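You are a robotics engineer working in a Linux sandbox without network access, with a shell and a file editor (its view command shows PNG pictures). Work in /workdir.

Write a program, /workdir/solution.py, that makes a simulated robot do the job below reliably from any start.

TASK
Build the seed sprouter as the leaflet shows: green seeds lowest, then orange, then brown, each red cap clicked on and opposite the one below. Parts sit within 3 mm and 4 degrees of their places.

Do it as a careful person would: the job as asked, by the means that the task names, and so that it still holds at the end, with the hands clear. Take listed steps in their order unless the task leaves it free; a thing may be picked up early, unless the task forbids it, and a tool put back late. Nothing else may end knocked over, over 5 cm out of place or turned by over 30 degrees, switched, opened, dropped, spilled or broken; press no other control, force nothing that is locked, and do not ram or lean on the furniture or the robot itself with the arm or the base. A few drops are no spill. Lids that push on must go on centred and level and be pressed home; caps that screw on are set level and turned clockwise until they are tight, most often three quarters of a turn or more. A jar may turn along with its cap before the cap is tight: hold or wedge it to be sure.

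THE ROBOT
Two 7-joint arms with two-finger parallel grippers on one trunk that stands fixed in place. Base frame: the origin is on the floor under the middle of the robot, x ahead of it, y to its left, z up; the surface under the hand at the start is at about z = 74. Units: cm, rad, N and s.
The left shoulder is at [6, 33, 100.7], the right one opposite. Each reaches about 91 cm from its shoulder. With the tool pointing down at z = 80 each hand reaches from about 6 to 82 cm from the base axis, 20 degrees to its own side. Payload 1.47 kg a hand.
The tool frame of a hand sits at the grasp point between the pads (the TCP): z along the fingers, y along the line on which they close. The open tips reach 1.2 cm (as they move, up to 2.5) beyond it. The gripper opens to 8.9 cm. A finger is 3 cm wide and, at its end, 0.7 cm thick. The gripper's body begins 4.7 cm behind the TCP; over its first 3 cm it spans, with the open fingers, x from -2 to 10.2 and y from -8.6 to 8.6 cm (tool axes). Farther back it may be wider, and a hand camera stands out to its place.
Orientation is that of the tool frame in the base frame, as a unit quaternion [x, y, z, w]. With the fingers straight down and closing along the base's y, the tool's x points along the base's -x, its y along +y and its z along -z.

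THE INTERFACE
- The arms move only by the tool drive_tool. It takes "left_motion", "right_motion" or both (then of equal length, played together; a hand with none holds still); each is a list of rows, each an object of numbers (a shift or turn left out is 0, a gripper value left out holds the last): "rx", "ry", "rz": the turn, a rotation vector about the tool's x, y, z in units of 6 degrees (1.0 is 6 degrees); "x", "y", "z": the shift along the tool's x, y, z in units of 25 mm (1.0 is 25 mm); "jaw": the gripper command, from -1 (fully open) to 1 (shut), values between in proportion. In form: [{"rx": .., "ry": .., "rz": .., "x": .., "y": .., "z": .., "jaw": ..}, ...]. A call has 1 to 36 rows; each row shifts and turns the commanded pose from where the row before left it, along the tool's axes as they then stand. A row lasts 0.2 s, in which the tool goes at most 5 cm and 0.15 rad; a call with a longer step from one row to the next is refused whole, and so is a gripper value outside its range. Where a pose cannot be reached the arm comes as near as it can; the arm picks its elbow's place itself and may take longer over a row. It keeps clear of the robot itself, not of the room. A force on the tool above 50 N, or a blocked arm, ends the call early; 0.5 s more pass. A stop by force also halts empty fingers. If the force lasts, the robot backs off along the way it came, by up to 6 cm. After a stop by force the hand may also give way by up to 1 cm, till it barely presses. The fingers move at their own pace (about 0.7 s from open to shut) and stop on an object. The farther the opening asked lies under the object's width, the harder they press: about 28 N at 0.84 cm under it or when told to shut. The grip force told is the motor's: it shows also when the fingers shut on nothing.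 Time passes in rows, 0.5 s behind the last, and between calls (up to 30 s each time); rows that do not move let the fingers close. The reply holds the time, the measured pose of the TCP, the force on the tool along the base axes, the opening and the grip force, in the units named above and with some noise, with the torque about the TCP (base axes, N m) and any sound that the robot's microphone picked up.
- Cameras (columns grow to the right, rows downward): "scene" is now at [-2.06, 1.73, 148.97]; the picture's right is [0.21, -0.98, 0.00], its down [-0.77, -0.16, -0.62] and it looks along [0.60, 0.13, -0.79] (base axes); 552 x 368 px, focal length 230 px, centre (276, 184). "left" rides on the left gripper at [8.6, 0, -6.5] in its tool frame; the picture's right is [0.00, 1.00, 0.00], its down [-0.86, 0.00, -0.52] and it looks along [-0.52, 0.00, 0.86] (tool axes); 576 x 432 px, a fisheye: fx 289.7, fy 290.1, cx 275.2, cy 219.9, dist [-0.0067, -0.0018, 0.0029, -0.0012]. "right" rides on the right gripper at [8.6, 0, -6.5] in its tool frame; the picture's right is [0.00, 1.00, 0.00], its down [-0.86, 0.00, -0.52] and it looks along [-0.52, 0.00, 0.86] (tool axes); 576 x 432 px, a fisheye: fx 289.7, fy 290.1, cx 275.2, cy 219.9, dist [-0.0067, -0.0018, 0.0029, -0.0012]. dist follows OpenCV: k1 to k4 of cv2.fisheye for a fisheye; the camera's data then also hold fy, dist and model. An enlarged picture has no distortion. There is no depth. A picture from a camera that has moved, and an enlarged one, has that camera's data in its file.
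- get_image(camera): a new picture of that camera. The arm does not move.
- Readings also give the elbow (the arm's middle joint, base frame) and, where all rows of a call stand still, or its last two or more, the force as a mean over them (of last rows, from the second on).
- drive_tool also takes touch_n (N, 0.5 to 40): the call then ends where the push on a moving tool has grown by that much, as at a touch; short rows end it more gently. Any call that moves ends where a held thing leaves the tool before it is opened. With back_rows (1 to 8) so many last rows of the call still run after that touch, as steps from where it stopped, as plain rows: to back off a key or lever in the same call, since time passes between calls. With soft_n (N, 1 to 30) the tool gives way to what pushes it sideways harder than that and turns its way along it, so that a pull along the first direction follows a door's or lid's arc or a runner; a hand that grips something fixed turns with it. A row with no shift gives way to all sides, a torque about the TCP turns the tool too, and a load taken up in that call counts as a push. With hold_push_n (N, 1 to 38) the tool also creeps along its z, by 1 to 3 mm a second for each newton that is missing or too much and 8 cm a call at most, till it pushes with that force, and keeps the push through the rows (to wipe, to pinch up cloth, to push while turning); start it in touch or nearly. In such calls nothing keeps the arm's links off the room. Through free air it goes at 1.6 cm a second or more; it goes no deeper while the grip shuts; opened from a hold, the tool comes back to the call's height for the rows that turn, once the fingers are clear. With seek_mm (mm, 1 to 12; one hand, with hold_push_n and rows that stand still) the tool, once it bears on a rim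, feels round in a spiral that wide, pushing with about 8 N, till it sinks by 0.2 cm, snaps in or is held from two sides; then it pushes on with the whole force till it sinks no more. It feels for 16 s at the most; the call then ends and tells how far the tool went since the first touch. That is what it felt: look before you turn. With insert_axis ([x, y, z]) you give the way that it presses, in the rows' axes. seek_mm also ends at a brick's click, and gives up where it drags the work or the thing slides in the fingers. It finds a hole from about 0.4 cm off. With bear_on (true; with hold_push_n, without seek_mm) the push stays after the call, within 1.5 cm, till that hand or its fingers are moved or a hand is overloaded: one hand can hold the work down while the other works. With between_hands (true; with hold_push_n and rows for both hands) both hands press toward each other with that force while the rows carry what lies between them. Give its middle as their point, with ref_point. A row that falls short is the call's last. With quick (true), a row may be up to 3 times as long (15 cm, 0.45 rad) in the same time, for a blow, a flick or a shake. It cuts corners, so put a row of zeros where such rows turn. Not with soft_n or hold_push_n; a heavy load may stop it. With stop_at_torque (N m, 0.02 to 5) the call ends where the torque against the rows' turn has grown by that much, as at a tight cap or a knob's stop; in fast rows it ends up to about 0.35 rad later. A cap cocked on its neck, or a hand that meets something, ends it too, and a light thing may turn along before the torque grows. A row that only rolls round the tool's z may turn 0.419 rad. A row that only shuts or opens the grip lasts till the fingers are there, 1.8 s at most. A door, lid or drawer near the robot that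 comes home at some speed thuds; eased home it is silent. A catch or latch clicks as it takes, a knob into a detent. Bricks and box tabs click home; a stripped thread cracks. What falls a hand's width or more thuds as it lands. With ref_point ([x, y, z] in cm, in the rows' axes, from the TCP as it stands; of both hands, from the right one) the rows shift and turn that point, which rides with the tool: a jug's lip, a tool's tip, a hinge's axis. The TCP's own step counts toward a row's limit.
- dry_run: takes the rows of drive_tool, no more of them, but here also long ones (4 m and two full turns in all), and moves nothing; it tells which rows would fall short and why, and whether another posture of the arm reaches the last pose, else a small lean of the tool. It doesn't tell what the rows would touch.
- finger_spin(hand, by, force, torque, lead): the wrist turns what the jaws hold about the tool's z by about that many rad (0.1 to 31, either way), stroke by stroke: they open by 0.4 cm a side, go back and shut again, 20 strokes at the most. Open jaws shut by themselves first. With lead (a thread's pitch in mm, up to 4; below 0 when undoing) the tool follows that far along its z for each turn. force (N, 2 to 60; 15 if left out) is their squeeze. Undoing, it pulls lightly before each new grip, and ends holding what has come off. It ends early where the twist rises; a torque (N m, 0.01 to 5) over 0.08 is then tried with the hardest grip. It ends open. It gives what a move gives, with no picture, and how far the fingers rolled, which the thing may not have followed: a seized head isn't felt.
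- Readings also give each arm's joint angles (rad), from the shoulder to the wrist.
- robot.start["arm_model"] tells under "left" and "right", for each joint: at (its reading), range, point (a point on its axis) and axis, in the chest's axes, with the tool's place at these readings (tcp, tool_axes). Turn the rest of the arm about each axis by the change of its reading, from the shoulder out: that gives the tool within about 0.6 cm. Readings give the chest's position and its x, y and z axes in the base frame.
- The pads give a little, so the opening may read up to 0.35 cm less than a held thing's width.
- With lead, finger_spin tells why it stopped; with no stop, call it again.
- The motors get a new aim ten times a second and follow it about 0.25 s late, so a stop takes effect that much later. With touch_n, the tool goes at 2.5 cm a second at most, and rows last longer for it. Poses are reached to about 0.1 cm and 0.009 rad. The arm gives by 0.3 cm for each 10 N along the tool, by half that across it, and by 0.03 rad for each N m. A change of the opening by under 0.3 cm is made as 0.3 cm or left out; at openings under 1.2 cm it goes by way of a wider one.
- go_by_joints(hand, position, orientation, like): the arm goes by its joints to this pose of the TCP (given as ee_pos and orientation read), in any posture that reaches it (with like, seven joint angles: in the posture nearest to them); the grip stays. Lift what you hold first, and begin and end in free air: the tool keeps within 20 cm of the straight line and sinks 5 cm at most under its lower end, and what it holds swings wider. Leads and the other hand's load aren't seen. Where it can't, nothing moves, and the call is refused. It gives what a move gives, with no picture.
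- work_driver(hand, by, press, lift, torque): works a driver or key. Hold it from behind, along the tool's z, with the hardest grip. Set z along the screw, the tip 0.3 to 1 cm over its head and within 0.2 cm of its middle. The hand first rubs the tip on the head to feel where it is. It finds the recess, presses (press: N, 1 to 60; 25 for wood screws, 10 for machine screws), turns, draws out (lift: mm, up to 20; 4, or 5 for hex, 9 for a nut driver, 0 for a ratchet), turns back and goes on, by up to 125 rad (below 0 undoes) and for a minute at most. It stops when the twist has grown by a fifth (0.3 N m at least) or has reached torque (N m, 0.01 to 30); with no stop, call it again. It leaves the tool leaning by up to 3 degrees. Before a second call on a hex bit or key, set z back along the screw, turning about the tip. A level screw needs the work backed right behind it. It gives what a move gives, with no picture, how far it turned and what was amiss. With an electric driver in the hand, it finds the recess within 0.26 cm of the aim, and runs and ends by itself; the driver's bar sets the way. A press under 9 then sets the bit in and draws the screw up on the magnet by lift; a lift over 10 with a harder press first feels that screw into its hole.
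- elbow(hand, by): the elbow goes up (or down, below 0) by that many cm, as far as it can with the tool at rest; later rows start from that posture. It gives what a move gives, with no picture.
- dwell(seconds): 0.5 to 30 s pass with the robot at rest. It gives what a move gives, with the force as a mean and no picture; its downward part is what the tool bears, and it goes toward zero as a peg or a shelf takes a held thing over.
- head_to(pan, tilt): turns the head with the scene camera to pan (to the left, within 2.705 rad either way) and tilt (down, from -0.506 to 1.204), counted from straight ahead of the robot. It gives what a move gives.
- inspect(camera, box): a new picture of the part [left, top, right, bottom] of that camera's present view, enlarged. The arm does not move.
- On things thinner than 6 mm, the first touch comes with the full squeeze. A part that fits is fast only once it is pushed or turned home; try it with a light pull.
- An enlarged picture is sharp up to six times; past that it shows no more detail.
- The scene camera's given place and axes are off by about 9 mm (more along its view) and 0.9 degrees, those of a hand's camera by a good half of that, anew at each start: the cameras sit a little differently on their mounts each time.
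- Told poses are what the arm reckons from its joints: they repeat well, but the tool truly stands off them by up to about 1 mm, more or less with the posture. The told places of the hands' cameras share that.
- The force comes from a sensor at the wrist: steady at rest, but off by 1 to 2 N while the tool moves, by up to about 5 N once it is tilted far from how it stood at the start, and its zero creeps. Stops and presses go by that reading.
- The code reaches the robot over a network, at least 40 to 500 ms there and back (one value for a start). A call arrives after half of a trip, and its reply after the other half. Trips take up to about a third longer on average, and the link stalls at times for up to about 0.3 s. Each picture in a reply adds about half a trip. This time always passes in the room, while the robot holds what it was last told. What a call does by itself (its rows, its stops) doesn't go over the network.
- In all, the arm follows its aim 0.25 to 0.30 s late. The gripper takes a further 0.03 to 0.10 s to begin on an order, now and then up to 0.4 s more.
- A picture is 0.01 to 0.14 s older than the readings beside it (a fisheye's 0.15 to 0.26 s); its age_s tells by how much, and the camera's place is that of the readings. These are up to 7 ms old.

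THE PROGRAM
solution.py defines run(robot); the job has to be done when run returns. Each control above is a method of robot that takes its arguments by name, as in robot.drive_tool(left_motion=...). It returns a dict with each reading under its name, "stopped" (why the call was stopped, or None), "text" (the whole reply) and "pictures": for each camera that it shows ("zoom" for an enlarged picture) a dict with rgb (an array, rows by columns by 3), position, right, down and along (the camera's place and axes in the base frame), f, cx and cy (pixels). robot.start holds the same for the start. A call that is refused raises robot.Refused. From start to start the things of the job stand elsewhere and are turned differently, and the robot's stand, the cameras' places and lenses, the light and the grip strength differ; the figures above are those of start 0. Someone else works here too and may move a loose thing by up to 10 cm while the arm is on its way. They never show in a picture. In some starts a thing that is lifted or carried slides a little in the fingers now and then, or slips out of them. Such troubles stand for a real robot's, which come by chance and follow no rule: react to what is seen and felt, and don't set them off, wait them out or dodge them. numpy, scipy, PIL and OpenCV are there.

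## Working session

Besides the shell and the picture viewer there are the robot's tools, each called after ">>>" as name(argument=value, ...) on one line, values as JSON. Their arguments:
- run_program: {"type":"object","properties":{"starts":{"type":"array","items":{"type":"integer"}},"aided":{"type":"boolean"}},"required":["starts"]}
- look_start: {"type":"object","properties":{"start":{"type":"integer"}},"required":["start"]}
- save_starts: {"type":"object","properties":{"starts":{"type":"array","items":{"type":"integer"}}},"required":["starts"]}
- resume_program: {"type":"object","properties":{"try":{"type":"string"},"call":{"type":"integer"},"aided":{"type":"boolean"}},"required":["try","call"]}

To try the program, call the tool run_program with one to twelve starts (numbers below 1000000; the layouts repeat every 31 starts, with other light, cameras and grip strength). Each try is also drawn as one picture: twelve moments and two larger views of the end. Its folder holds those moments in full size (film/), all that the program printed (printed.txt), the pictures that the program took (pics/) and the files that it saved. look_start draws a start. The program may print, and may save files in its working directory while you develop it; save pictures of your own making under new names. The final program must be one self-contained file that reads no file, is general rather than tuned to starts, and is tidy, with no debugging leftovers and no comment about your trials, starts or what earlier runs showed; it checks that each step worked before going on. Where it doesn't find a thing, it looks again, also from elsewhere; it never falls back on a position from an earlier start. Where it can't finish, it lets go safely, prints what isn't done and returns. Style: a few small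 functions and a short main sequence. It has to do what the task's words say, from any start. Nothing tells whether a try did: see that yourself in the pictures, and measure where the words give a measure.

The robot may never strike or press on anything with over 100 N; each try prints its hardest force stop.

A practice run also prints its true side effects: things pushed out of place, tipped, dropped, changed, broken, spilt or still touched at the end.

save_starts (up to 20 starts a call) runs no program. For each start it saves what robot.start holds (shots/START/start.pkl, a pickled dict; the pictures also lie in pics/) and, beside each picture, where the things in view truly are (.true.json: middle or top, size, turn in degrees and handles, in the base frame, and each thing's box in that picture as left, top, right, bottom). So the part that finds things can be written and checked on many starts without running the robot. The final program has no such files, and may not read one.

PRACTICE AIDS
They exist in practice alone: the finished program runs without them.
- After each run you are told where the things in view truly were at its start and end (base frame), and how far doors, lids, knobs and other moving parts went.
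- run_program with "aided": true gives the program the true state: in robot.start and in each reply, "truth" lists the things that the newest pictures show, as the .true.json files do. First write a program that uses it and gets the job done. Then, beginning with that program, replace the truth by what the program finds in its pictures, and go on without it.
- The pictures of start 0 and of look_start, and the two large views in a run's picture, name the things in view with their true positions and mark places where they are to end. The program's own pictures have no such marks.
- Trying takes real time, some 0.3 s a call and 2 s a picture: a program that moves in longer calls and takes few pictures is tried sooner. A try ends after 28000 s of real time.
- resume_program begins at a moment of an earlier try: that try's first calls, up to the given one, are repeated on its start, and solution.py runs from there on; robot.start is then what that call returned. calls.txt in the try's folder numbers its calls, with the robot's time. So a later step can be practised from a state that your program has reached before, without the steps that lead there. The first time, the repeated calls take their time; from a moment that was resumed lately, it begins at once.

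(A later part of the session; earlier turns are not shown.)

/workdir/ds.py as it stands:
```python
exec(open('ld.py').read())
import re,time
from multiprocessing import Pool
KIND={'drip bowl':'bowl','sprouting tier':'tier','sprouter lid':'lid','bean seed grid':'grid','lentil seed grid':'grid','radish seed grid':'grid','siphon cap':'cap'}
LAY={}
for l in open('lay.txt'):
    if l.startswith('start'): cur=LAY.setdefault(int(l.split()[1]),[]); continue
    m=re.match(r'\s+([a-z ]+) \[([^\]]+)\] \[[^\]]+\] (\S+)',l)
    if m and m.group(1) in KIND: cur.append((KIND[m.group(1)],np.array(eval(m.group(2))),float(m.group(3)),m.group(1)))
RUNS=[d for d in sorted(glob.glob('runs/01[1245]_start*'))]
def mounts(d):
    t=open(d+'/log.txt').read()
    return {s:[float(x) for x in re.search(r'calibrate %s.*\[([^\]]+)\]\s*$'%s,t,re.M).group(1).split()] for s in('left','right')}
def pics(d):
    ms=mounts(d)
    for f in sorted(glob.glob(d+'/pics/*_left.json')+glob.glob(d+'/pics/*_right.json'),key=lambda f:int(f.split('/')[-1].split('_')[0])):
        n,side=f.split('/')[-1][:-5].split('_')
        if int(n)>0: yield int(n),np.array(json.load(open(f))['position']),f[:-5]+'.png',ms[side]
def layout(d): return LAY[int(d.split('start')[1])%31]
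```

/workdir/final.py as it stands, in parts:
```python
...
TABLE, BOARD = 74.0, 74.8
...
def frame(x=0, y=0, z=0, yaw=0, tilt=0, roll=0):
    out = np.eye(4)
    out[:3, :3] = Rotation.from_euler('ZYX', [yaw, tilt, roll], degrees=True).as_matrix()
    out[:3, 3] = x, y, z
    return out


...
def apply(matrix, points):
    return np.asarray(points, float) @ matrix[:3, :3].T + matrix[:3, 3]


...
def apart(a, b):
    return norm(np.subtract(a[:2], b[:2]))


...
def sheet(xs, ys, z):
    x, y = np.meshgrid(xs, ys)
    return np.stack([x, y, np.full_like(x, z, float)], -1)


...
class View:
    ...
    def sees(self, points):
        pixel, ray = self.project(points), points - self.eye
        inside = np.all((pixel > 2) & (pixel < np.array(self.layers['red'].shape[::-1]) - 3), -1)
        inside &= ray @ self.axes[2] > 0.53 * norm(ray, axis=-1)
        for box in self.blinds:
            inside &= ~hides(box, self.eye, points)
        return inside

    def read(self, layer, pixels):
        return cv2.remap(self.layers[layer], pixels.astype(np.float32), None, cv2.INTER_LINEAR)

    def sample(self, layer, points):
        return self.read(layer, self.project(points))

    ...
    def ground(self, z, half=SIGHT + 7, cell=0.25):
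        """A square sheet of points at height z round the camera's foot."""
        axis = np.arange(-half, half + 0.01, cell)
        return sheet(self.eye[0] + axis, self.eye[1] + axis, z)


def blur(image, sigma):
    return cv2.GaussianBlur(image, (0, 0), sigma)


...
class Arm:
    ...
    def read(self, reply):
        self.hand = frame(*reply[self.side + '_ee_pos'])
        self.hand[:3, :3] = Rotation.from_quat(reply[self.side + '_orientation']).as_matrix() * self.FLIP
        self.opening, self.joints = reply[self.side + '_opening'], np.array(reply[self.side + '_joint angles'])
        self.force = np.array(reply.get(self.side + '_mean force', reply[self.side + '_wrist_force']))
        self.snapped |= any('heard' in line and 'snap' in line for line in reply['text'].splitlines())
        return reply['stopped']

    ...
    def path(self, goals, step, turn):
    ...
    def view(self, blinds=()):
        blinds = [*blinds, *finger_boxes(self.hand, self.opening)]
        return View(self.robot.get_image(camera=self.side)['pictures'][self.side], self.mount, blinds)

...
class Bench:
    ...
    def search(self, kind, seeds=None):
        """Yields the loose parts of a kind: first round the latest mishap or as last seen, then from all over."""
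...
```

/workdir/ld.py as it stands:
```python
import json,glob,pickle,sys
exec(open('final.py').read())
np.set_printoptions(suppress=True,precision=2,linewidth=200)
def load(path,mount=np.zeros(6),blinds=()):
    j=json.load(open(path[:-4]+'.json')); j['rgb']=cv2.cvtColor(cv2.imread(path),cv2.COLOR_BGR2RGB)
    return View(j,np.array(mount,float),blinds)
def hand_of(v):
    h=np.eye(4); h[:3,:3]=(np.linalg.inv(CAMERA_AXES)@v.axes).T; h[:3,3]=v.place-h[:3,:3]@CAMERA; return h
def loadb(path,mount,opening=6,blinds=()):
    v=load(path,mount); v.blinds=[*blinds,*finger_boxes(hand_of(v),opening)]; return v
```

```bash
cd /workdir && for d in runs/017_*; do echo == $d; grep -e "PLANTED grid" -e "< inspect.*grid" $d/log.txt | cut -c1-150 | head -24; done
```

```text
== runs/017_start14
 346   ~ PLANTED grid [ 0.38 -0.99]
 349  < inspect = grid:green(60.00 6.97 78.55 | 28.9 0.4 -0.3) err[-0.1  -1.63 -5.25] -0.1 tt0
 357  < inspect = grid:green(60.14 6.76 78.43 | 33.5 -0.1 0.4) err[-1.16 -0.04 -5.37] 0.5 tt0
 366  < inspect = grid:green(59.94 7.09 80.50 | -144.3 -0.1 0.0) err[-0.76 -0.01 -3.3 ] -0.3 tt0
 378  < inspect = grid:green(59.44 7.19 78.42 | 35.6 0.0 0.6) err[-1.26 -0.01 -5.38] -0.4 tt0
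 387  < inspect = grid:green(62.71 7.50 78.52 | -147.8 -0.9 -1.0) err[ 1.91  0.1  -5.28] 0.2 tt0
 393  < inspect = grid:green(60.89 6.21 80.46 | -148.0 0.1 0.5) err[ 0.09 -1.19 -3.34] -0.0 tt0
 405  < inspect = grid:green(62.27 7.11 80.54 | -149.2 0.2 -0.3) err[ 0.67  0.71 -3.26] -0.2 tt0
 412  < inspect = grid:green(61.74 5.01 80.40 | -149.0 0.0 0.7) err[ 0.14 -1.39 -3.4 ] 0.0 tt0
 422  < inspect = grid:green(60.47 6.32 78.37 | 30.7 -0.4 0.9) err[-1.13 -0.08 -5.43] -0.3 tt0
 434  < inspect = grid:green(58.38 3.50 80.51 | -149.6 -0.1 0.3) err[-0.22 -1.5  -3.29] 0.4 tt0
 440  < inspect = grid:green(59.72 4.27 80.63 | -149.4 0.1 -1.3) err[ 1.12 -0.73 -3.17] 0.6 tt0
 446  < inspect = grid:green(58.71 5.04 83.72 | -149.6 -0.3 0.1) err[ 0.11  0.04 -0.08] 0.4 tt0
 458   ~ PLANTED grid [ 2.42 -0.83]
 461  < inspect = grid:green(59.40 10.34 78.45 | 83.1 -0.4 0.4) err[-1.   -0.56 -5.35] 0.1 tt0
 471  < inspect = grid:green(59.40 10.37 78.50 | 83.2 -0.3 -0.2) err[-1.   -0.53 -5.3 ] 0.2 tt0
 483  < inspect = grid:green(58.81 9.13 78.49 | 1.0 -0.2 -0.5) err[-0.99 -0.87 -5.31] -0.0 tt0
 489  < inspect = grid:green(58.82 9.18 78.53 | 1.1 -0.2 -0.8) err[-0.98 -0.82 -5.27] 0.1 tt0
 499  < inspect = grid:green(59.28 9.45 80.47 | -179.2 -0.6 -0.1) err[-0.52 -0.55 -3.33] -0.2 tt0
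 741  < inspect = grid:green(58.82 8.64 79.56 | 76.0 -0.1 -0.2) err[ 0.72 -1.06 -3.64] -41.0 tt38
== runs/017_start37
 448   ~ PLANTED grid [ 0.43 -0.97]
 507  < inspect = grid:green(57.78 22.63 80.50 | -177.9 0.1 0.0) err[ 0.08 -0.87 -1.3 ] 0.1 tt21
 575  < inspect = grid:green(57.36 22.62 80.50 | -178.0 -0.1 0.6) err[-0.34 -0.78 -1.3 ] -0.0 tt21
 582  < inspect = grid:green(57.35 22.59 80.46 | -177.8 0.1 0.6) err[-0.35 -0.81 -1.34] 0.2 tt21
 594  < inspect = grid:green(57.37 22.64 80.49 | -178.0 -0.2 0.5) err[-0.33 -0.86 -1.31] -0.0 tt21
 606  < inspect = grid:green(57.29 22.78 80.46 | -178.0 0.1 0.5) err[-0.31 -0.82 -1.34] -0.0 tt21
 674  < inspect = grid:green(57.63 23.36 80.63 | -177.5 0.7 1.1) err[ 0.03 -0.54 -0.77] 0.5 tt17
 793  < inspect = grid:green(57.65 23.39 80.70 | -177.4 0.9 1.3) err[ 0.05 -0.51 -0.7 ] 0.6 tt17
 805   ~ PLANTED grid [0.17 2.02]
 808  < inspect = grid:green(60.15 22.24 80.46 | -127.3 0.1 0.6) err[ 0.45 -1.16 -3.34] -0.3 tt0
 815  < inspect = grid:green(58.40 23.05 78.42 | 52.4 -0.0 0.7) err[-1.3  -0.35 -5.38] -0.6 tt0
 829  < inspect = grid:green(59.63 21.12 80.47 | -133.2 0.3 0.9) err[ 0.33 -1.28 -3.33] -0.2 tt0
 841  < inspect = grid:green(58.30 21.21 80.40 | -115.6 -0.1 2.6) err[-0.7  -0.79 -3.4 ] -0.6 tt8
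 853  < inspect = grid:green(59.06 23.15 78.41 | 65.3 0.3 1.0) err[-0.14  1.25 -5.39] 0.3 tt0
 867  < inspect = grid:green(57.30 23.65 79.70 | 2.5 1.0 -0.9) err[-2.    1.45 -4.2 ] 25.5 tt11
1243   ~ PLANTED grid [-1.85 -1.83]
1246  < inspect = grid:orange(60.84 23.21 82.34 | 27.7 0.6 -0.5) err[ 1.24  1.31 -5.46] -0.3 tt0
1252  < inspect = grid:orange(60.39 22.69 84.37 | 28.2 -0.0 0.9) err[ 0.79  0.79 -3.43] 0.2 tt0
1259  < inspect = grid:orange(60.75 23.22 82.35 | 27.8 0.2 -0.1) err[ 1.15  1.32 -5.45] -0.2 tt0
1265  < inspect = grid:orange(60.72 23.16 82.59 | 28.0 0.6 0.2) err[ 1.12  1.26 -5.21] -0.0 tt0
1271  < inspect = grid:orange(60.74 23.23 82.47 | 27.8 0.3 0.2) err[ 1.14  1.33 -5.33] -0.2 tt0
1277  < inspect = grid:orange(60.28 22.69 84.43 | 27.8 -0.3 0.4) err[ 0.68  0.79 -3.37] -0.2 tt0
1284  < inspect = grid:orange(60.73 23.17 82.53 | 27.8 0.3 0.2) err[ 1.13  1.27 -5.27] -0.2 tt0
1290  < inspect = grid:orange(60.35 22.69 84.43 | 27.9 -0.0 0.7) err[ 0.75  0.79 -3.37] -0.1 tt0
== runs/017_start39
 382   ~ PLANTED grid [-0.24 -1.8 ]
 385  < inspect = grid:green(58.54 17.66 80.54 | -126.9 0.5 0.3) err[-0.86 -0.14 -3.26] 0.1 tt0
 397  < inspect = grid:green(59.71 16.64 80.57 | -126.7 1.3 0.9) err[ 0.31 -1.16 -3.23] 0.3 tt0
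 409  < inspect = grid:green(60.95 15.96 80.45 | -126.5 0.6 0.3) err[ 0.55 -1.24 -3.35] 0.5 tt0
 416  < inspect = grid:green(59.23 16.82 78.55 | -126.7 0.4 0.0) err[-1.17 -0.38 -5.25] 0.3 tt0
 430  < inspect = grid:green(59.22 15.12 78.41 | 58.5 -0.4 0.3) err[-1.08 -0.98 -5.39] 0.5 tt0
 440  < inspect = grid:green(62.08 14.99 80.48 | 55.0 -0.4 -0.2) err[-0.42 -0.51 -3.32] 0.0 tt0
 446  < inspect = grid:green(61.89 14.73 78.52 | 55.0 0.1 0.4) err[-0.61 -0.77 -5.28] 0.0 tt0
 452  < inspect = grid:green(57.56 18.02 79.38 | -179.8 0.2 -0.1) err[-4.94  2.52 -4.42] 35.2 tt0
 459  < inspect = grid:green(61.90 14.51 78.34 | 55.1 0.1 0.4) err[-0.6  -0.99 -5.46] 0.1 tt0
 465  < inspect = grid:green(57.59 17.99 79.45 | -179.9 0.2 -0.2) err[-4.91  2.49 -4.35] 35.1 tt0
 472  < inspect = grid:green(61.94 14.58 78.44 | 55.0 0.2 0.8) err[-0.56 -0.92 -5.36] 0.0 tt0
 478  < inspect = grid:green(62.51 15.52 83.82 | -124.9 -0.1 -0.3) err[0.01 0.02 0.02] 0.1 tt0
 490   ~ PLANTED grid [1.45 1.64]
 493  < inspect = grid:green(53.85 18.77 78.33 | 83.7 0.2 -0.6) err[-1.95 -0.63 -5.47] 0.7 tt0
 499  < inspect = grid:green(53.86 18.74 78.32 | 83.5 -0.4 -0.5) err[-1.94 -0.66 -5.48] 0.5 tt0
 505  < inspect = grid:green(53.96 18.74 78.43 | 83.4 -0.4 0.5) err[-1.84 -0.66 -5.37] 0.4 tt0
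 511  < inspect = grid:green(53.83 18.74 78.39 | 83.6 -0.1 -1.2) err[-1.97 -0.66 -5.41] 0.6 tt0
 517  < inspect = grid:green(54.50 19.01 80.35 | 83.7 0.1 -1.0) err[-1.3  -0.39 -3.45] 0.7 tt0
 524  < inspect = grid:green(53.89 18.53 78.38 | 83.7 0.1 -0.5) err[-1.91 -0.87 -5.42] 0.7 tt0
 530  < inspect = grid:green(53.97 18.64 78.75 | 83.8 0.4 -1.0) err[-1.83 -0.76 -5.05] 0.8 tt0
 537  < inspect = grid:green(54.59 18.95 80.54 | 173.8 1.6 0.4) err[-1.21 -0.45 -3.26] 0.8 tt0
 544  < inspect = grid:green(54.19 21.37 78.32 | 83.6 0.2 0.3) err[-1.61  1.97 -5.48] 0.6 tt0
 550  < inspect = grid:green(54.55 19.01 80.41 | 173.7 1.0 0.2) err[-1.25 -0.39 -3.39] 0.7 tt0
== runs/017_start41
 563   ~ PLANTED grid [-2.29 -1.98]
 566  < inspect = grid:green(57.68 28.47 79.53 | 0.6 0.6 0.9) err[ 1.98 -2.33 -4.27] 7.6 tt0
 573  < inspect = grid:green(54.50 30.40 80.40 | 173.4 2.0 0.5) err[-1.2 -0.4 -3.4] 0.4 tt0
 580  < inspect = grid:green(53.67 30.13 78.20 | 83.2 -0.2 -1.4) err[-2.03 -0.67 -5.6 ] 0.2 tt0
 586  < inspect = grid:green(53.72 30.12 78.28 | 83.3 0.2 -1.2) err[-1.98 -0.68 -5.52] 0.3 tt0
 592  < inspect = grid:green(53.76 30.13 78.41 | 83.3 0.1 -1.2) err[-1.94 -0.67 -5.39] 0.3 tt0
 598  < inspect = grid:green(53.76 30.16 78.38 | 83.3 0.3 -1.2) err[-1.94 -0.64 -5.42] 0.3 tt0
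 604  < inspect = grid:green(53.79 30.17 78.49 | 83.2 0.2 -1.0) err[-1.91 -0.63 -5.31] 0.2 tt0
 610  < inspect = grid:green(53.71 30.15 78.34 | 83.3 0.3 -1.2) err[-1.99 -0.65 -5.46] 0.3 tt0
 616  < inspect = grid:green(53.74 30.09 78.28 | 83.3 0.1 -0.8) err[-1.96 -0.71 -5.52] 0.3 tt0
 622  < inspect = grid:green(53.75 30.16 78.37 | 83.3 0.3 -1.4) err[-1.95 -0.64 -5.43] 0.3 tt0
 628  < inspect = grid:green(53.66 30.12 78.12 | 83.1 -0.4 -0.4) err[-2.04 -0.68 -5.68] 0.1 tt0
 634  < inspect = grid:green(53.77 30.18 78.56 | 83.3 0.1 -1.6) err[-1.93 -0.62 -5.24] 0.3 tt0
 640  < inspect = grid:green(53.69 30.17 78.27 | 83.3 0.4 -1.0) err[-2.01 -0.63 -5.53] 0.3 tt0
 646  < inspect = grid:green(53.78 30.10 78.49 | 83.3 0.2 -1.2) err[-1.92 -0.7  -5.31] 0.3 tt0
 652  < inspect = grid:green(53.71 30.14 78.37 | 83.2 0.1 -1.5) err[-1.99 -0.66 -5.43] 0.2 tt0
 658  < inspect = grid:green(53.67 30.10 78.24 | 83.2 0.1 -1.3) err[-2.03 -0.7  -5.56] 0.2 tt0
 664  < inspect = grid:green(53.70 30.10 78.15 | 83.1 -0.2 -1.1) err[-2.   -0.7  -5.65] 0.1 tt0
 670  < inspect = grid:green(53.73 30.13 78.41 | 83.4 0.3 -1.3) err[-1.97 -0.67 -5.39] 0.4 tt0
 676  < inspect = grid:green(56.09 30.16 80.46 | 173.3 1.0 -0.7) err[ 0.39 -0.64 -3.34] 0.3 tt0
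 683  < inspect = grid:green(54.48 30.27 80.31 | 173.3 0.7 0.5) err[-1.22 -0.53 -3.49] 0.3 tt0
 696  < inspect = grid:green(57.72 28.49 79.68 | 0.6 0.5 0.7) err[ 1.92 -2.01 -4.12] 7.6 tt0
```

```bash
cd /workdir && ls runs/017_start37 | grep -v pkl; ls runs/017_start37/pics | sed -n 1,12p; ls runs/017_start37/pics | wc -l; sed -n 440,470p runs/017_start37/calls.txt | cut -c1-150; grep -v -e press -e ' low ' runs/017_start37/log.txt | awk '$1>=446 && $1<=456' | cut -c1-160; cat mont.py
```

```text
calls.txt
film
film.png
log.txt
pics
printed.txt
solution.py
000_left.json
000_left.png
000_right.json
000_right.png
000_scene.json
000_scene.png
009_right.json
009_right.png
013_right.json
013_right.png
017_right.json
017_right.png
694
440 905.0 s get_image
441 906.6 s drive_tool
442 911.5 s drive_tool
443 912.8 s drive_tool
444 914.0 s drive_tool
445 916.5 s drive_tool
446 921.6 s drive_tool
447 922.8 s drive_tool
448 925.3 s drive_tool
449 925.5 s dry_run
450 928.6 s drive_tool
451 928.8 s get_image
452 931.1 s dry_run
453 933.2 s drive_tool
454 933.4 s get_image
455 935.9 s dry_run
456 939.3 s drive_tool
457 939.5 s get_image
458 947.4 s drive_tool
459 947.6 s dry_run
460 952.8 s drive_tool
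461 953.0 s get_image
462 960.5 s drive_tool
463 960.7 s dry_run
464 966.4 s drive_tool
465 966.6 s get_image
466 969.1 s dry_run
467 973.0 s drive_tool
468 973.2 s get_image
469 980.5 s drive_tool
470 980.7 s dry_run
 448   ~ PLANTED grid [ 0.43 -0.97]
 448   !! MISHAP take TEST plant
 451  < inspect = None
 454  < scan (55.93, 23.23) = (left, view) go69,6 c49,-10 c56,-9 gb66,-9 t53,55 l69,40 t71,57
import sys, cv2, numpy as np
# mont.py out ncols size files...
out, nc, sz = sys.argv[1], int(sys.argv[2]), int(sys.argv[3])
ims=[]
for f in sys.argv[4:]:
    im=cv2.imread(f); k=sz/max(im.shape[:2]); im=cv2.resize(im,None,fx=k,fy=k,interpolation=cv2.INTER_AREA if k<1 else cv2.INTER_CUBIC)
    cv2.putText(im,f.split('/')[-1][:-4],(3,14),0,0.45,(0,255,255),1); ims.append(im)
H=max(i.shape[0] for i in ims); W=max(i.shape[1] for i in ims)
ims=[cv2.copyMakeBorder(i,0,H-i.shape[0],0,W-i.shape[1],0) for i in ims]
while len(ims)%nc: ims.append(np.zeros_like(ims[0]))
cv2.imwrite(out,np.vstack([np.hstack(ims[i:i+nc]) for i in range(0,len(ims),nc)]))
```

```bash
cd /workdir && cat > cm.py <<'EOF'
import os,glob
def picmap(d):
    calls=[l.split() for l in open(d+'/calls.txt') if l.split() and l.split()[0].isdigit()]
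    takes=[int(c[0]) for c in calls if c[-1] in('get_image','inspect')]
    files=sorted([f for f in glob.glob(d+'/pics/*.png') if not os.path.basename(f).startswith('000_')],key=lambda f:int(os.path.basename(f).split('_')[0]))
    return takes,files
if __name__=='__main__':
    for d in sorted(glob.glob('runs/017*')):
        t,f=picmap(d); print(d,len(t),len(f),t[:3],f[:3],t[-1],f[-1])
EOF
python3 cm.py
```

```text
runs/017_start14 276 276 [7, 10, 13] ['runs/017_start14/pics/009_right.png', 'runs/017_start14/pics/013_right.png', 'runs/017_start14/pics/017_right.png'] 1089 runs/017_start14/pics/1159_right.png
runs/017_start37 344 344 [7, 10, 13] ['runs/017_start37/pics/009_right.png', 'runs/017_start37/pics/013_right.png', 'runs/017_start37/pics/017_right.png'] 1438 runs/017_start37/pics/1513_left.png
runs/017_start39 143 143 [7, 10, 13] ['runs/017_start39/pics/009_right.png', 'runs/017_start39/pics/013_right.png', 'runs/017_start39/pics/017_right.png'] 602 runs/017_start39/pics/658_left.png
runs/017_start41 234 234 [7, 10, 13] ['runs/017_start41/pics/009_right.png', 'runs/017_start41/pics/013_right.png', 'runs/017_start41/pics/017_right.png'] 1014 runs/017_start41/pics/1082_left.png
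```

```bash
cd /workdir && cat > gi.py <<'EOF'
# dataset of inspect pictures for grids
exec(open('ds.py').read())
from cm import picmap
def inspections(d,kind='grid'):
    t,f=picmap(d); m=dict(zip(t,f)); ms=mounts(d); cur=None; level=-1; out=[]; rimxy=None
    for l in open(d+'/log.txt'):
        w=l.split()
        if len(w)<3 or not w[0].isdigit(): continue
        if w[1:3]==['>','install']:
            cur=w[3]; level+= cur=='tier'
        if w[1:3]==['<','inspect']:
            n=int(w[0])
            if cur=='tier' and w[4].startswith('tier'):
                mm=re.search(r'\((\S+) (\S+) (\S+) \| (\S+)',l); rim=frame(float(mm[1]),float(mm[2]),float(mm[3])-2.3,float(mm[4]))
            if cur==kind and n in m:
                mm=re.search(r'\((\S+) (\S+) (\S+) \| (\S+).*err\[([^\]]+)\] (\S+) tt(\S+)',l); truth=None
                if mm: truth=(np.array([float(mm[i]) for i in(1,2,3)])-np.array(mm[5].split(),float),float(mm[4])-float(mm[6]),float(mm[7]))
                out.append((n,m[n],ms['left'],rim,truth))
    return out
if __name__=='__main__':
    S={}
    for d in sorted(glob.glob('runs/01[567]*')):
        try: S[d]=inspections(d)
        except Exception as e: print(d,e); continue
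        print(d,[(n,None if t is None else int(t[2])) for n,_,_,_,t in S[d]])
    pickle.dump(S,open('gi.pkl','wb'))
EOF
python3 gi.py | cut -c1-700
```

```text
runs/015_start10 [(187, 0), (286, None), (311, None), (343, 0), (521, None), (544, 0)]
runs/015_start11 [(374, 0), (637, 0), (803, None), (826, 0)]
runs/015_start12 [(220, 0), (345, 0), (548, None), (599, None), (649, None), (675, None), (706, 0)]
runs/015_start13 [(170, 0), (284, 0), (410, None), (433, 0)]
runs/015_start14 [(172, 0), (274, 0)]
runs/015_start32 [(170, 0), (287, 0), (408, None), (432, 0)]
runs/015_start4 [(181, 0), (325, 0), (419, 0)]
runs/015_start8 [(179, 0), (325, 0), (441, None), (472, 0)]
runs/015_start9 []
runs/016_start14 []
runs/016_start33 [(197, 0), (535, 0), (709, None), (732, 0)]
runs/016_start34 [(184, 0), (489, 0), (636, None), (662, 0)]
runs/016_start36 [(210, None), (229, None), (256, 0), (500, 0), (811, None), (834, 0)]
runs/016_start37 []
runs/016_start38 [(267, 0), (388, 0), (481, None), (513, None), (529, None), (548, None), (574, 0)]
runs/016_start46 [(202, 0), (502, 0), (623, 0)]
runs/016_start9 [(210, 0), (324, 0), (477, 0)]
runs/017_start14 [(349, 0), (357, 0), (366, 0), (378, 0), (387, 0), (393, 0), (405, 0), (412, 0), (422, 0), (434, 0), (440, 0), (446, 0), (461, 0), (471, 0), (483, 0), (489, 0), (499, 0), (513, None), (570, None), (629, None), (685, None), (741, 38), (753, None), (810, None), (866, None), (925, None), (981, None), (1037, None)]
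runs/017_start37 [(451, None), (507, 21), (519, None), (575, 21), (582, 21), (594, 21), (606, 21), (618, None), (674, 17), (681, None), (737, None), (793, 17), (808, 0), (815, 0), (829, 0), (841, 8), (853, 0), (867, 11), (1246, 0), (1252, 0), (1259, 0), (1265, 0), (1271, 0), (1277, 0), (1284, 0), (1290, 0), (1297, 0), (1303, 0), (1309, 0), (1324, 0), (1330, 0), (1336, 0), (1342, 0), (1348, 0), (1354, 0), (1360, 0), (1366, 0), (1381, 0), (1387, 0), (1393, 0), (1399, 0), (1405, 0), (1411, 0), (1417, 0), (1423, 0), (1429, 0), (1435, 0)]
runs/017_start39 [(385, 0), (397, 0), (409, 0), (416, 0), (430, 0), (440, 0), (446, 0), (452, 0), (459, 0), (465, 0), (472, 0), (478, 0), (493, 0), (499, 0), (505, 0), (511, 0), (517, 0), (524, 0), (530, 0), (537, 0), (544, 0), (550, 0), (557, 0), (563, 0), (575, 0), (581, 0), (588, 0), (599, 0)]
runs/017_start41 [(566, 0), (573, 0), (580, 0), (586, 0), (592, 0), (598, 0), (604, 0), (610, 0), (616, 0), (622, 0), (628, 0), (634, 0), (640, 0), (646, 0), (652, 0), (658, 0), (664, 0), (670, 0), (676, 0), (683, 0), (696, 0)]
```

```bash
cd /workdir && cat > g1.py <<'EOF'
import pickle,cv2,numpy as np
S=pickle.load(open('gi.pkl','rb'))
sel=[('017_start14',349),('017_start14',461),('017_start14',513),('017_start14',741),('017_start37',451),('017_start37',674),('017_start37',841),('017_start37',867),('017_start37',1246),('017_start39',452),('017_start41',566),('017_start41',696)]
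ims=[]
for d,n in sel:
    f=[x for x in S['runs/'+d] if x[0]==n][0][1]
    im=cv2.imread(f); c=im[150:420,140:410]; c=cv2.resize(c,None,fx=1.4,fy=1.4,interpolation=cv2.INTER_CUBIC); cv2.putText(c,f'{d[-2:]} {n}',(3,14),0,0.5,(0,255,255),1); ims.append(c)
cv2.imwrite('a.png',np.vstack([np.hstack(ims[i:i+4]) for i in range(0,12,4)]))
EOF
python3 g1.py
```

```text
(no output)
```

View /workdir/a.png

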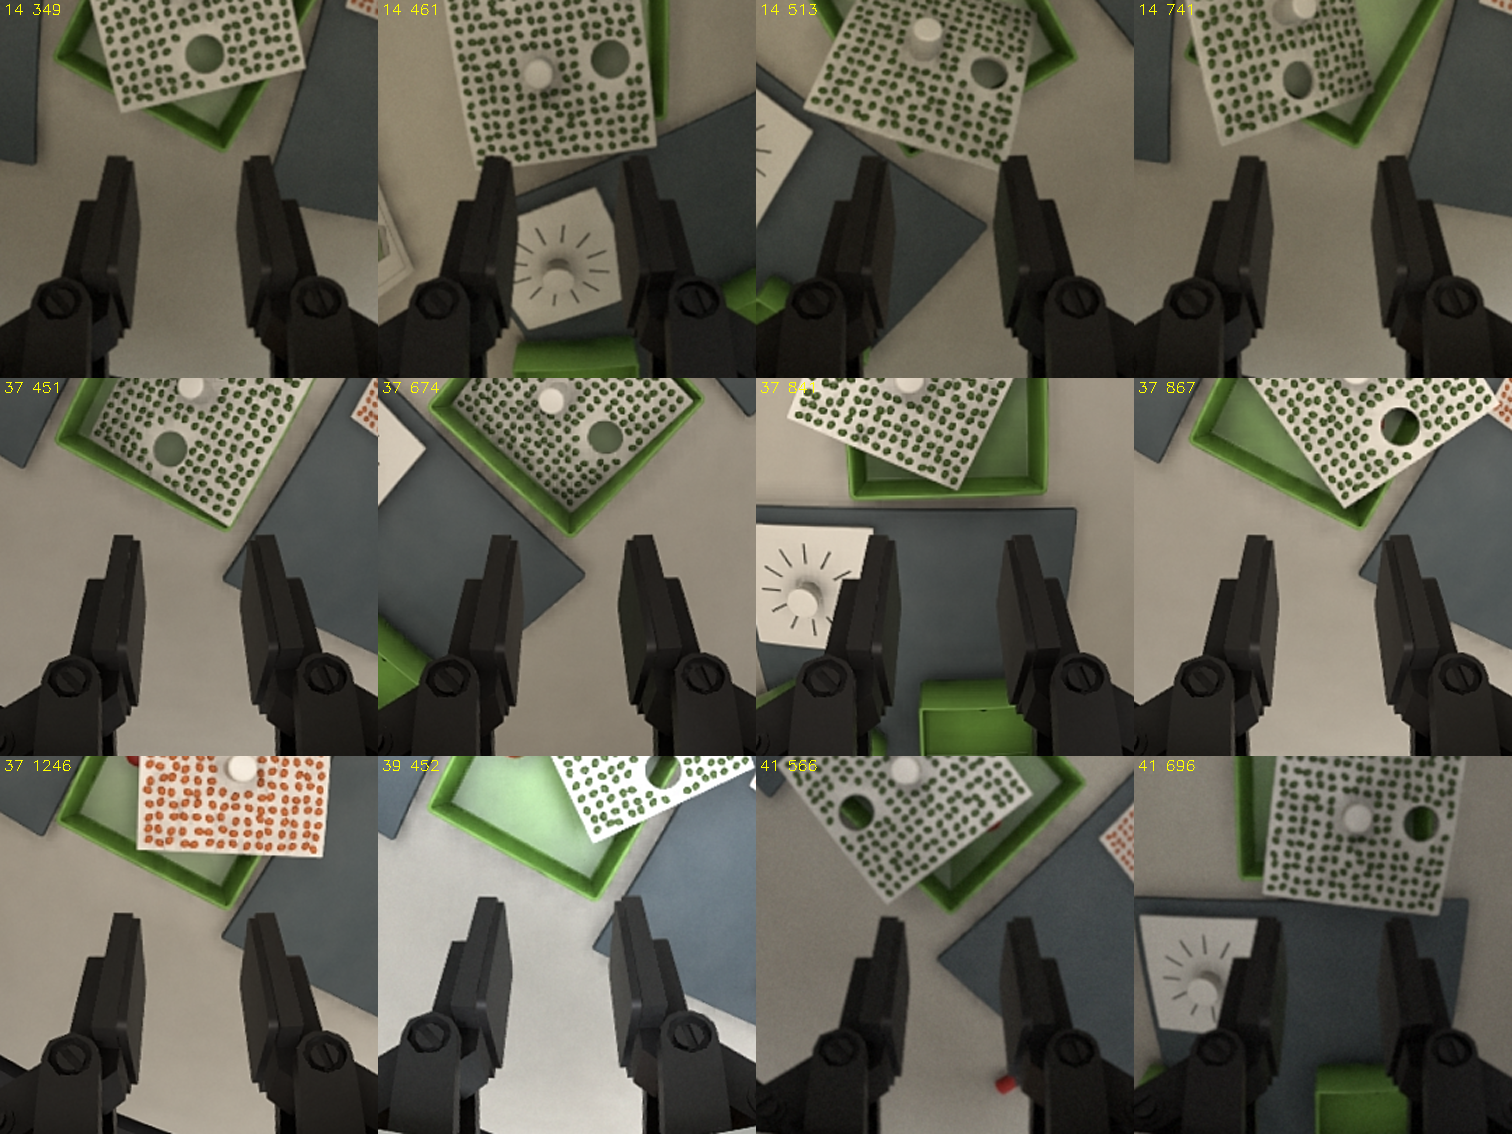

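```bash
cd /workdir && cat > g2.py <<'EOF'
exec(open('ds.py').read())
ims=[]
for d in ['runs/015_start4','runs/015_start12','runs/015_start8']:
    L=[(c,y,n) for k,c,y,n in layout(d) if k=='grid']
    P=list(pics(d))
    for c,y,nm in L:
        for want in (0,19):
            cand=[p for p in P[:60] if p[1][2]>100]
            cand.sort(key=lambda p:abs(apart(p[1],c)-want))
            for n,pos,f,m in cand:
                v=loadb(f,m); ax=np.arange(-7,7.01,0.06); pts=apply(frame(c[0],c[1],75.2,y),sheet(ax,ax,0))
                if v.sees(pts).mean()>0.95: break
            im=v.sample('rgb',pts).astype(np.uint8)[...,::-1].copy(); cv2.putText(im,f'{nm[:4]} {apart(pos,c):.0f}',(3,14),0,0.5,(0,255,255),1); ims.append(im)
cv2.imwrite('a.png',np.vstack([np.hstack(ims[i:i+6]) for i in range(0,18,6)]))
EOF
python3 g2.py
```

```text
(no output)
```

View /workdir/a.png

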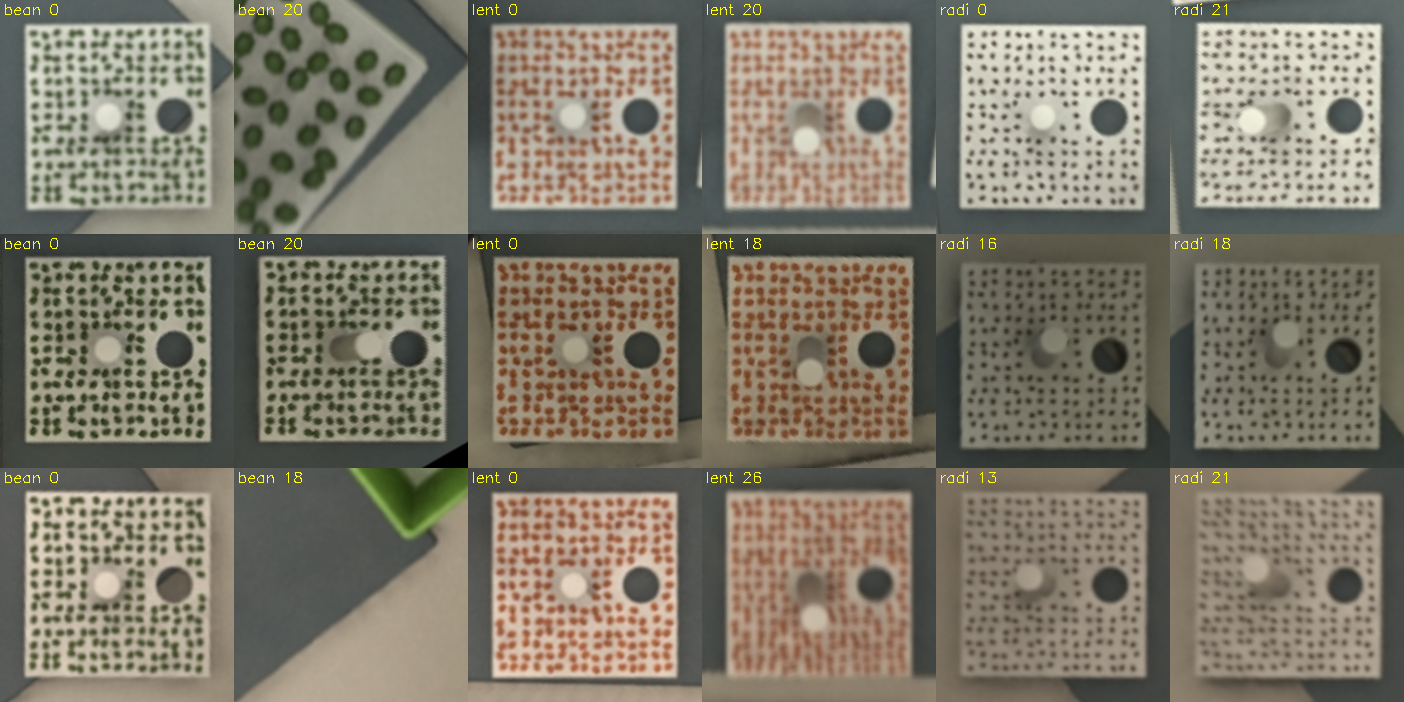

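```bash
cd /workdir && cat > sf.py <<'EOF'
def spots(patch, sigma):
    """How strongly each pixel is the middle of a round spot; straight edges do not count."""
    (yy, yx), (xy, xx) = map(np.gradient, np.gradient(blur(patch, sigma)))
    return np.sqrt(np.maximum(xx * yy - xy * yx, 0))

def disc(size):
    return cv2.getStructuringElement(cv2.MORPH_ELLIPSE, (size, size))

THR=0.008
def field_mask(view, base, half):
    points = view.ground(base + 0.4, half, 0.125)
    tone = np.log(view.sample('white', points) + 10)
    seen = view.sees(points)
    s = spots(tone, 1.2) * (cv2.Laplacian(blur(tone, 1.2), -1) > 0)
    peaks = ((s > THR) & (s == cv2.dilate(s, disc(5))) & seen).astype(np.uint8)
    field = cv2.morphologyEx(cv2.morphologyEx(peaks, cv2.MORPH_CLOSE, disc(15)), cv2.MORPH_OPEN, disc(9))
    return points, seen, s, peaks, field
EOF
cat > g3.py <<'EOF'
exec(open('ds.py').read()); exec(open('sf.py').read())
S=pickle.load(open('gi.pkl','rb'))
sel=[('017_start14',349),('017_start14',741),('017_start37',451),('017_start37',1246),('017_start41',566),('015_start13',433)]
ims=[]
def show(v,base,half,sz):
    pts,seen,s,peaks,field=field_mask(v,base,half)
    im=v.sample('rgb',pts).astype(np.uint8)[...,::-1].copy(); im[~seen]//=3
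    k=sz/len(im); im=cv2.resize(im,(sz,sz))
    for i,j in np.argwhere(peaks): im[int(i*k):int(i*k)+2,int(j*k):int(j*k)+2]=(255,0,255)
    cv2.drawContours(im,[(c*k).astype(int) for c in cv2.findContours(field,cv2.RETR_EXTERNAL,cv2.CHAIN_APPROX_NONE)[0]],-1,(0,255,255),1)
    print(np.round(np.percentile(s[peaks>0],[10,50,90]),3)); return im
for d,n in sel:
    _,f,m,rim,t=[x for x in S['runs/'+d] if x[0]==n][0]
    ims.append(show(loadb(f,m),rim[2,3]+2,14,260))
top=np.hstack(ims); ims=[]
for d in ['runs/015_start4','runs/015_start12','runs/015_start8']:
    P=[p for p in pics(d) if p[1][2]>102]; n,pos,f,m=P[0]
    ims.append(show(loadb(f,m),BOARD,30,520))
cv2.imwrite('a.png',np.vstack([top,np.hstack(ims)]))
EOF
python3 g3.py
```

```text
[0.01 0.05 0.14]
[0.02 0.05 0.13]
[0.01 0.06 0.14]
[0.01 0.07 0.1 ]
[0.01 0.04 0.12]
[0.01 0.04 0.09]
[0.01 0.07 0.11]
[0.01 0.07 0.11]
[0.01 0.05 0.08]
```

View /workdir/a.png

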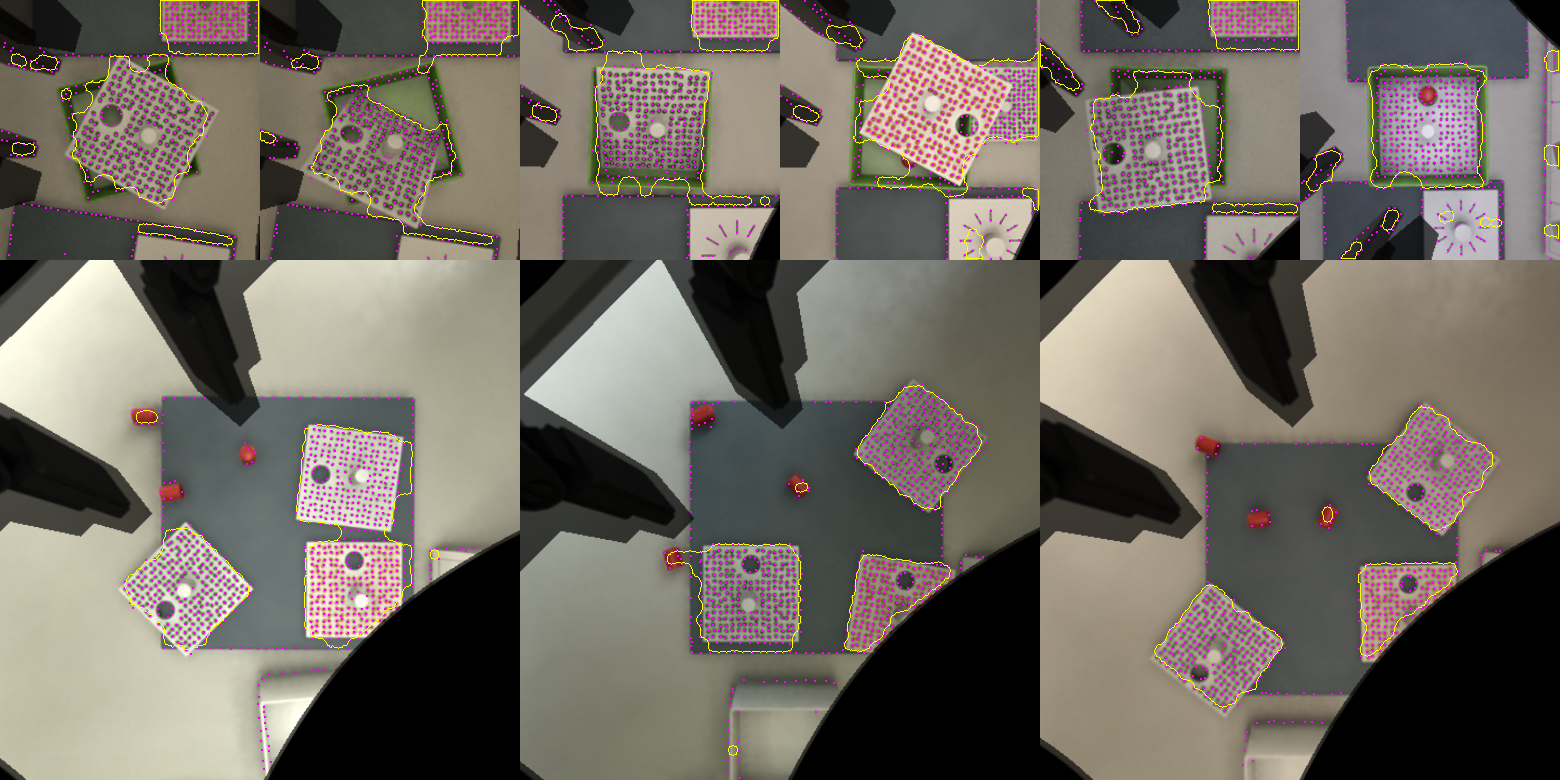

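```bash
cd /workdir && cat > sf.py <<'EOF'
def curvatures(patch, sigma):
    """The least and greatest curvature at each pixel. In a round spot they are alike, on an edge one is 0."""
    (yy, yx), (_, xx) = map(np.gradient, np.gradient(blur(patch, sigma)))
    spread = np.hypot((xx - yy) / 2, yx)
    return (xx + yy) / 2 - spread, (xx + yy) / 2 + spread

def disc(size):
    return cv2.getStructuringElement(cv2.MORPH_ELLIPSE, (size, size))

THR=0.012
def field_mask(view, base, half):
    points = view.ground(base + 0.4, half, 0.125)
    seen = view.sees(points)
    s = curvatures(np.log(view.sample('white', points) + 20), 1.2)[0]
    peaks = ((s > THR) & (s == cv2.dilate(s, disc(5))) & seen).astype(np.uint8)
    field = cv2.morphologyEx(cv2.morphologyEx(peaks, cv2.MORPH_CLOSE, disc(15)), cv2.MORPH_OPEN, disc(9))
    return points, seen, s, peaks, field
EOF
python3 g3.py
```

```text
[0.03 0.09 0.12]
[0.03 0.06 0.11]
[0.03 0.08 0.12]
[0.03 0.07 0.09]
[0.02 0.08 0.1 ]
[0.02 0.07 0.08]
[0.04 0.06 0.1 ]
[0.04 0.06 0.09]
[0.03 0.04 0.06]
```

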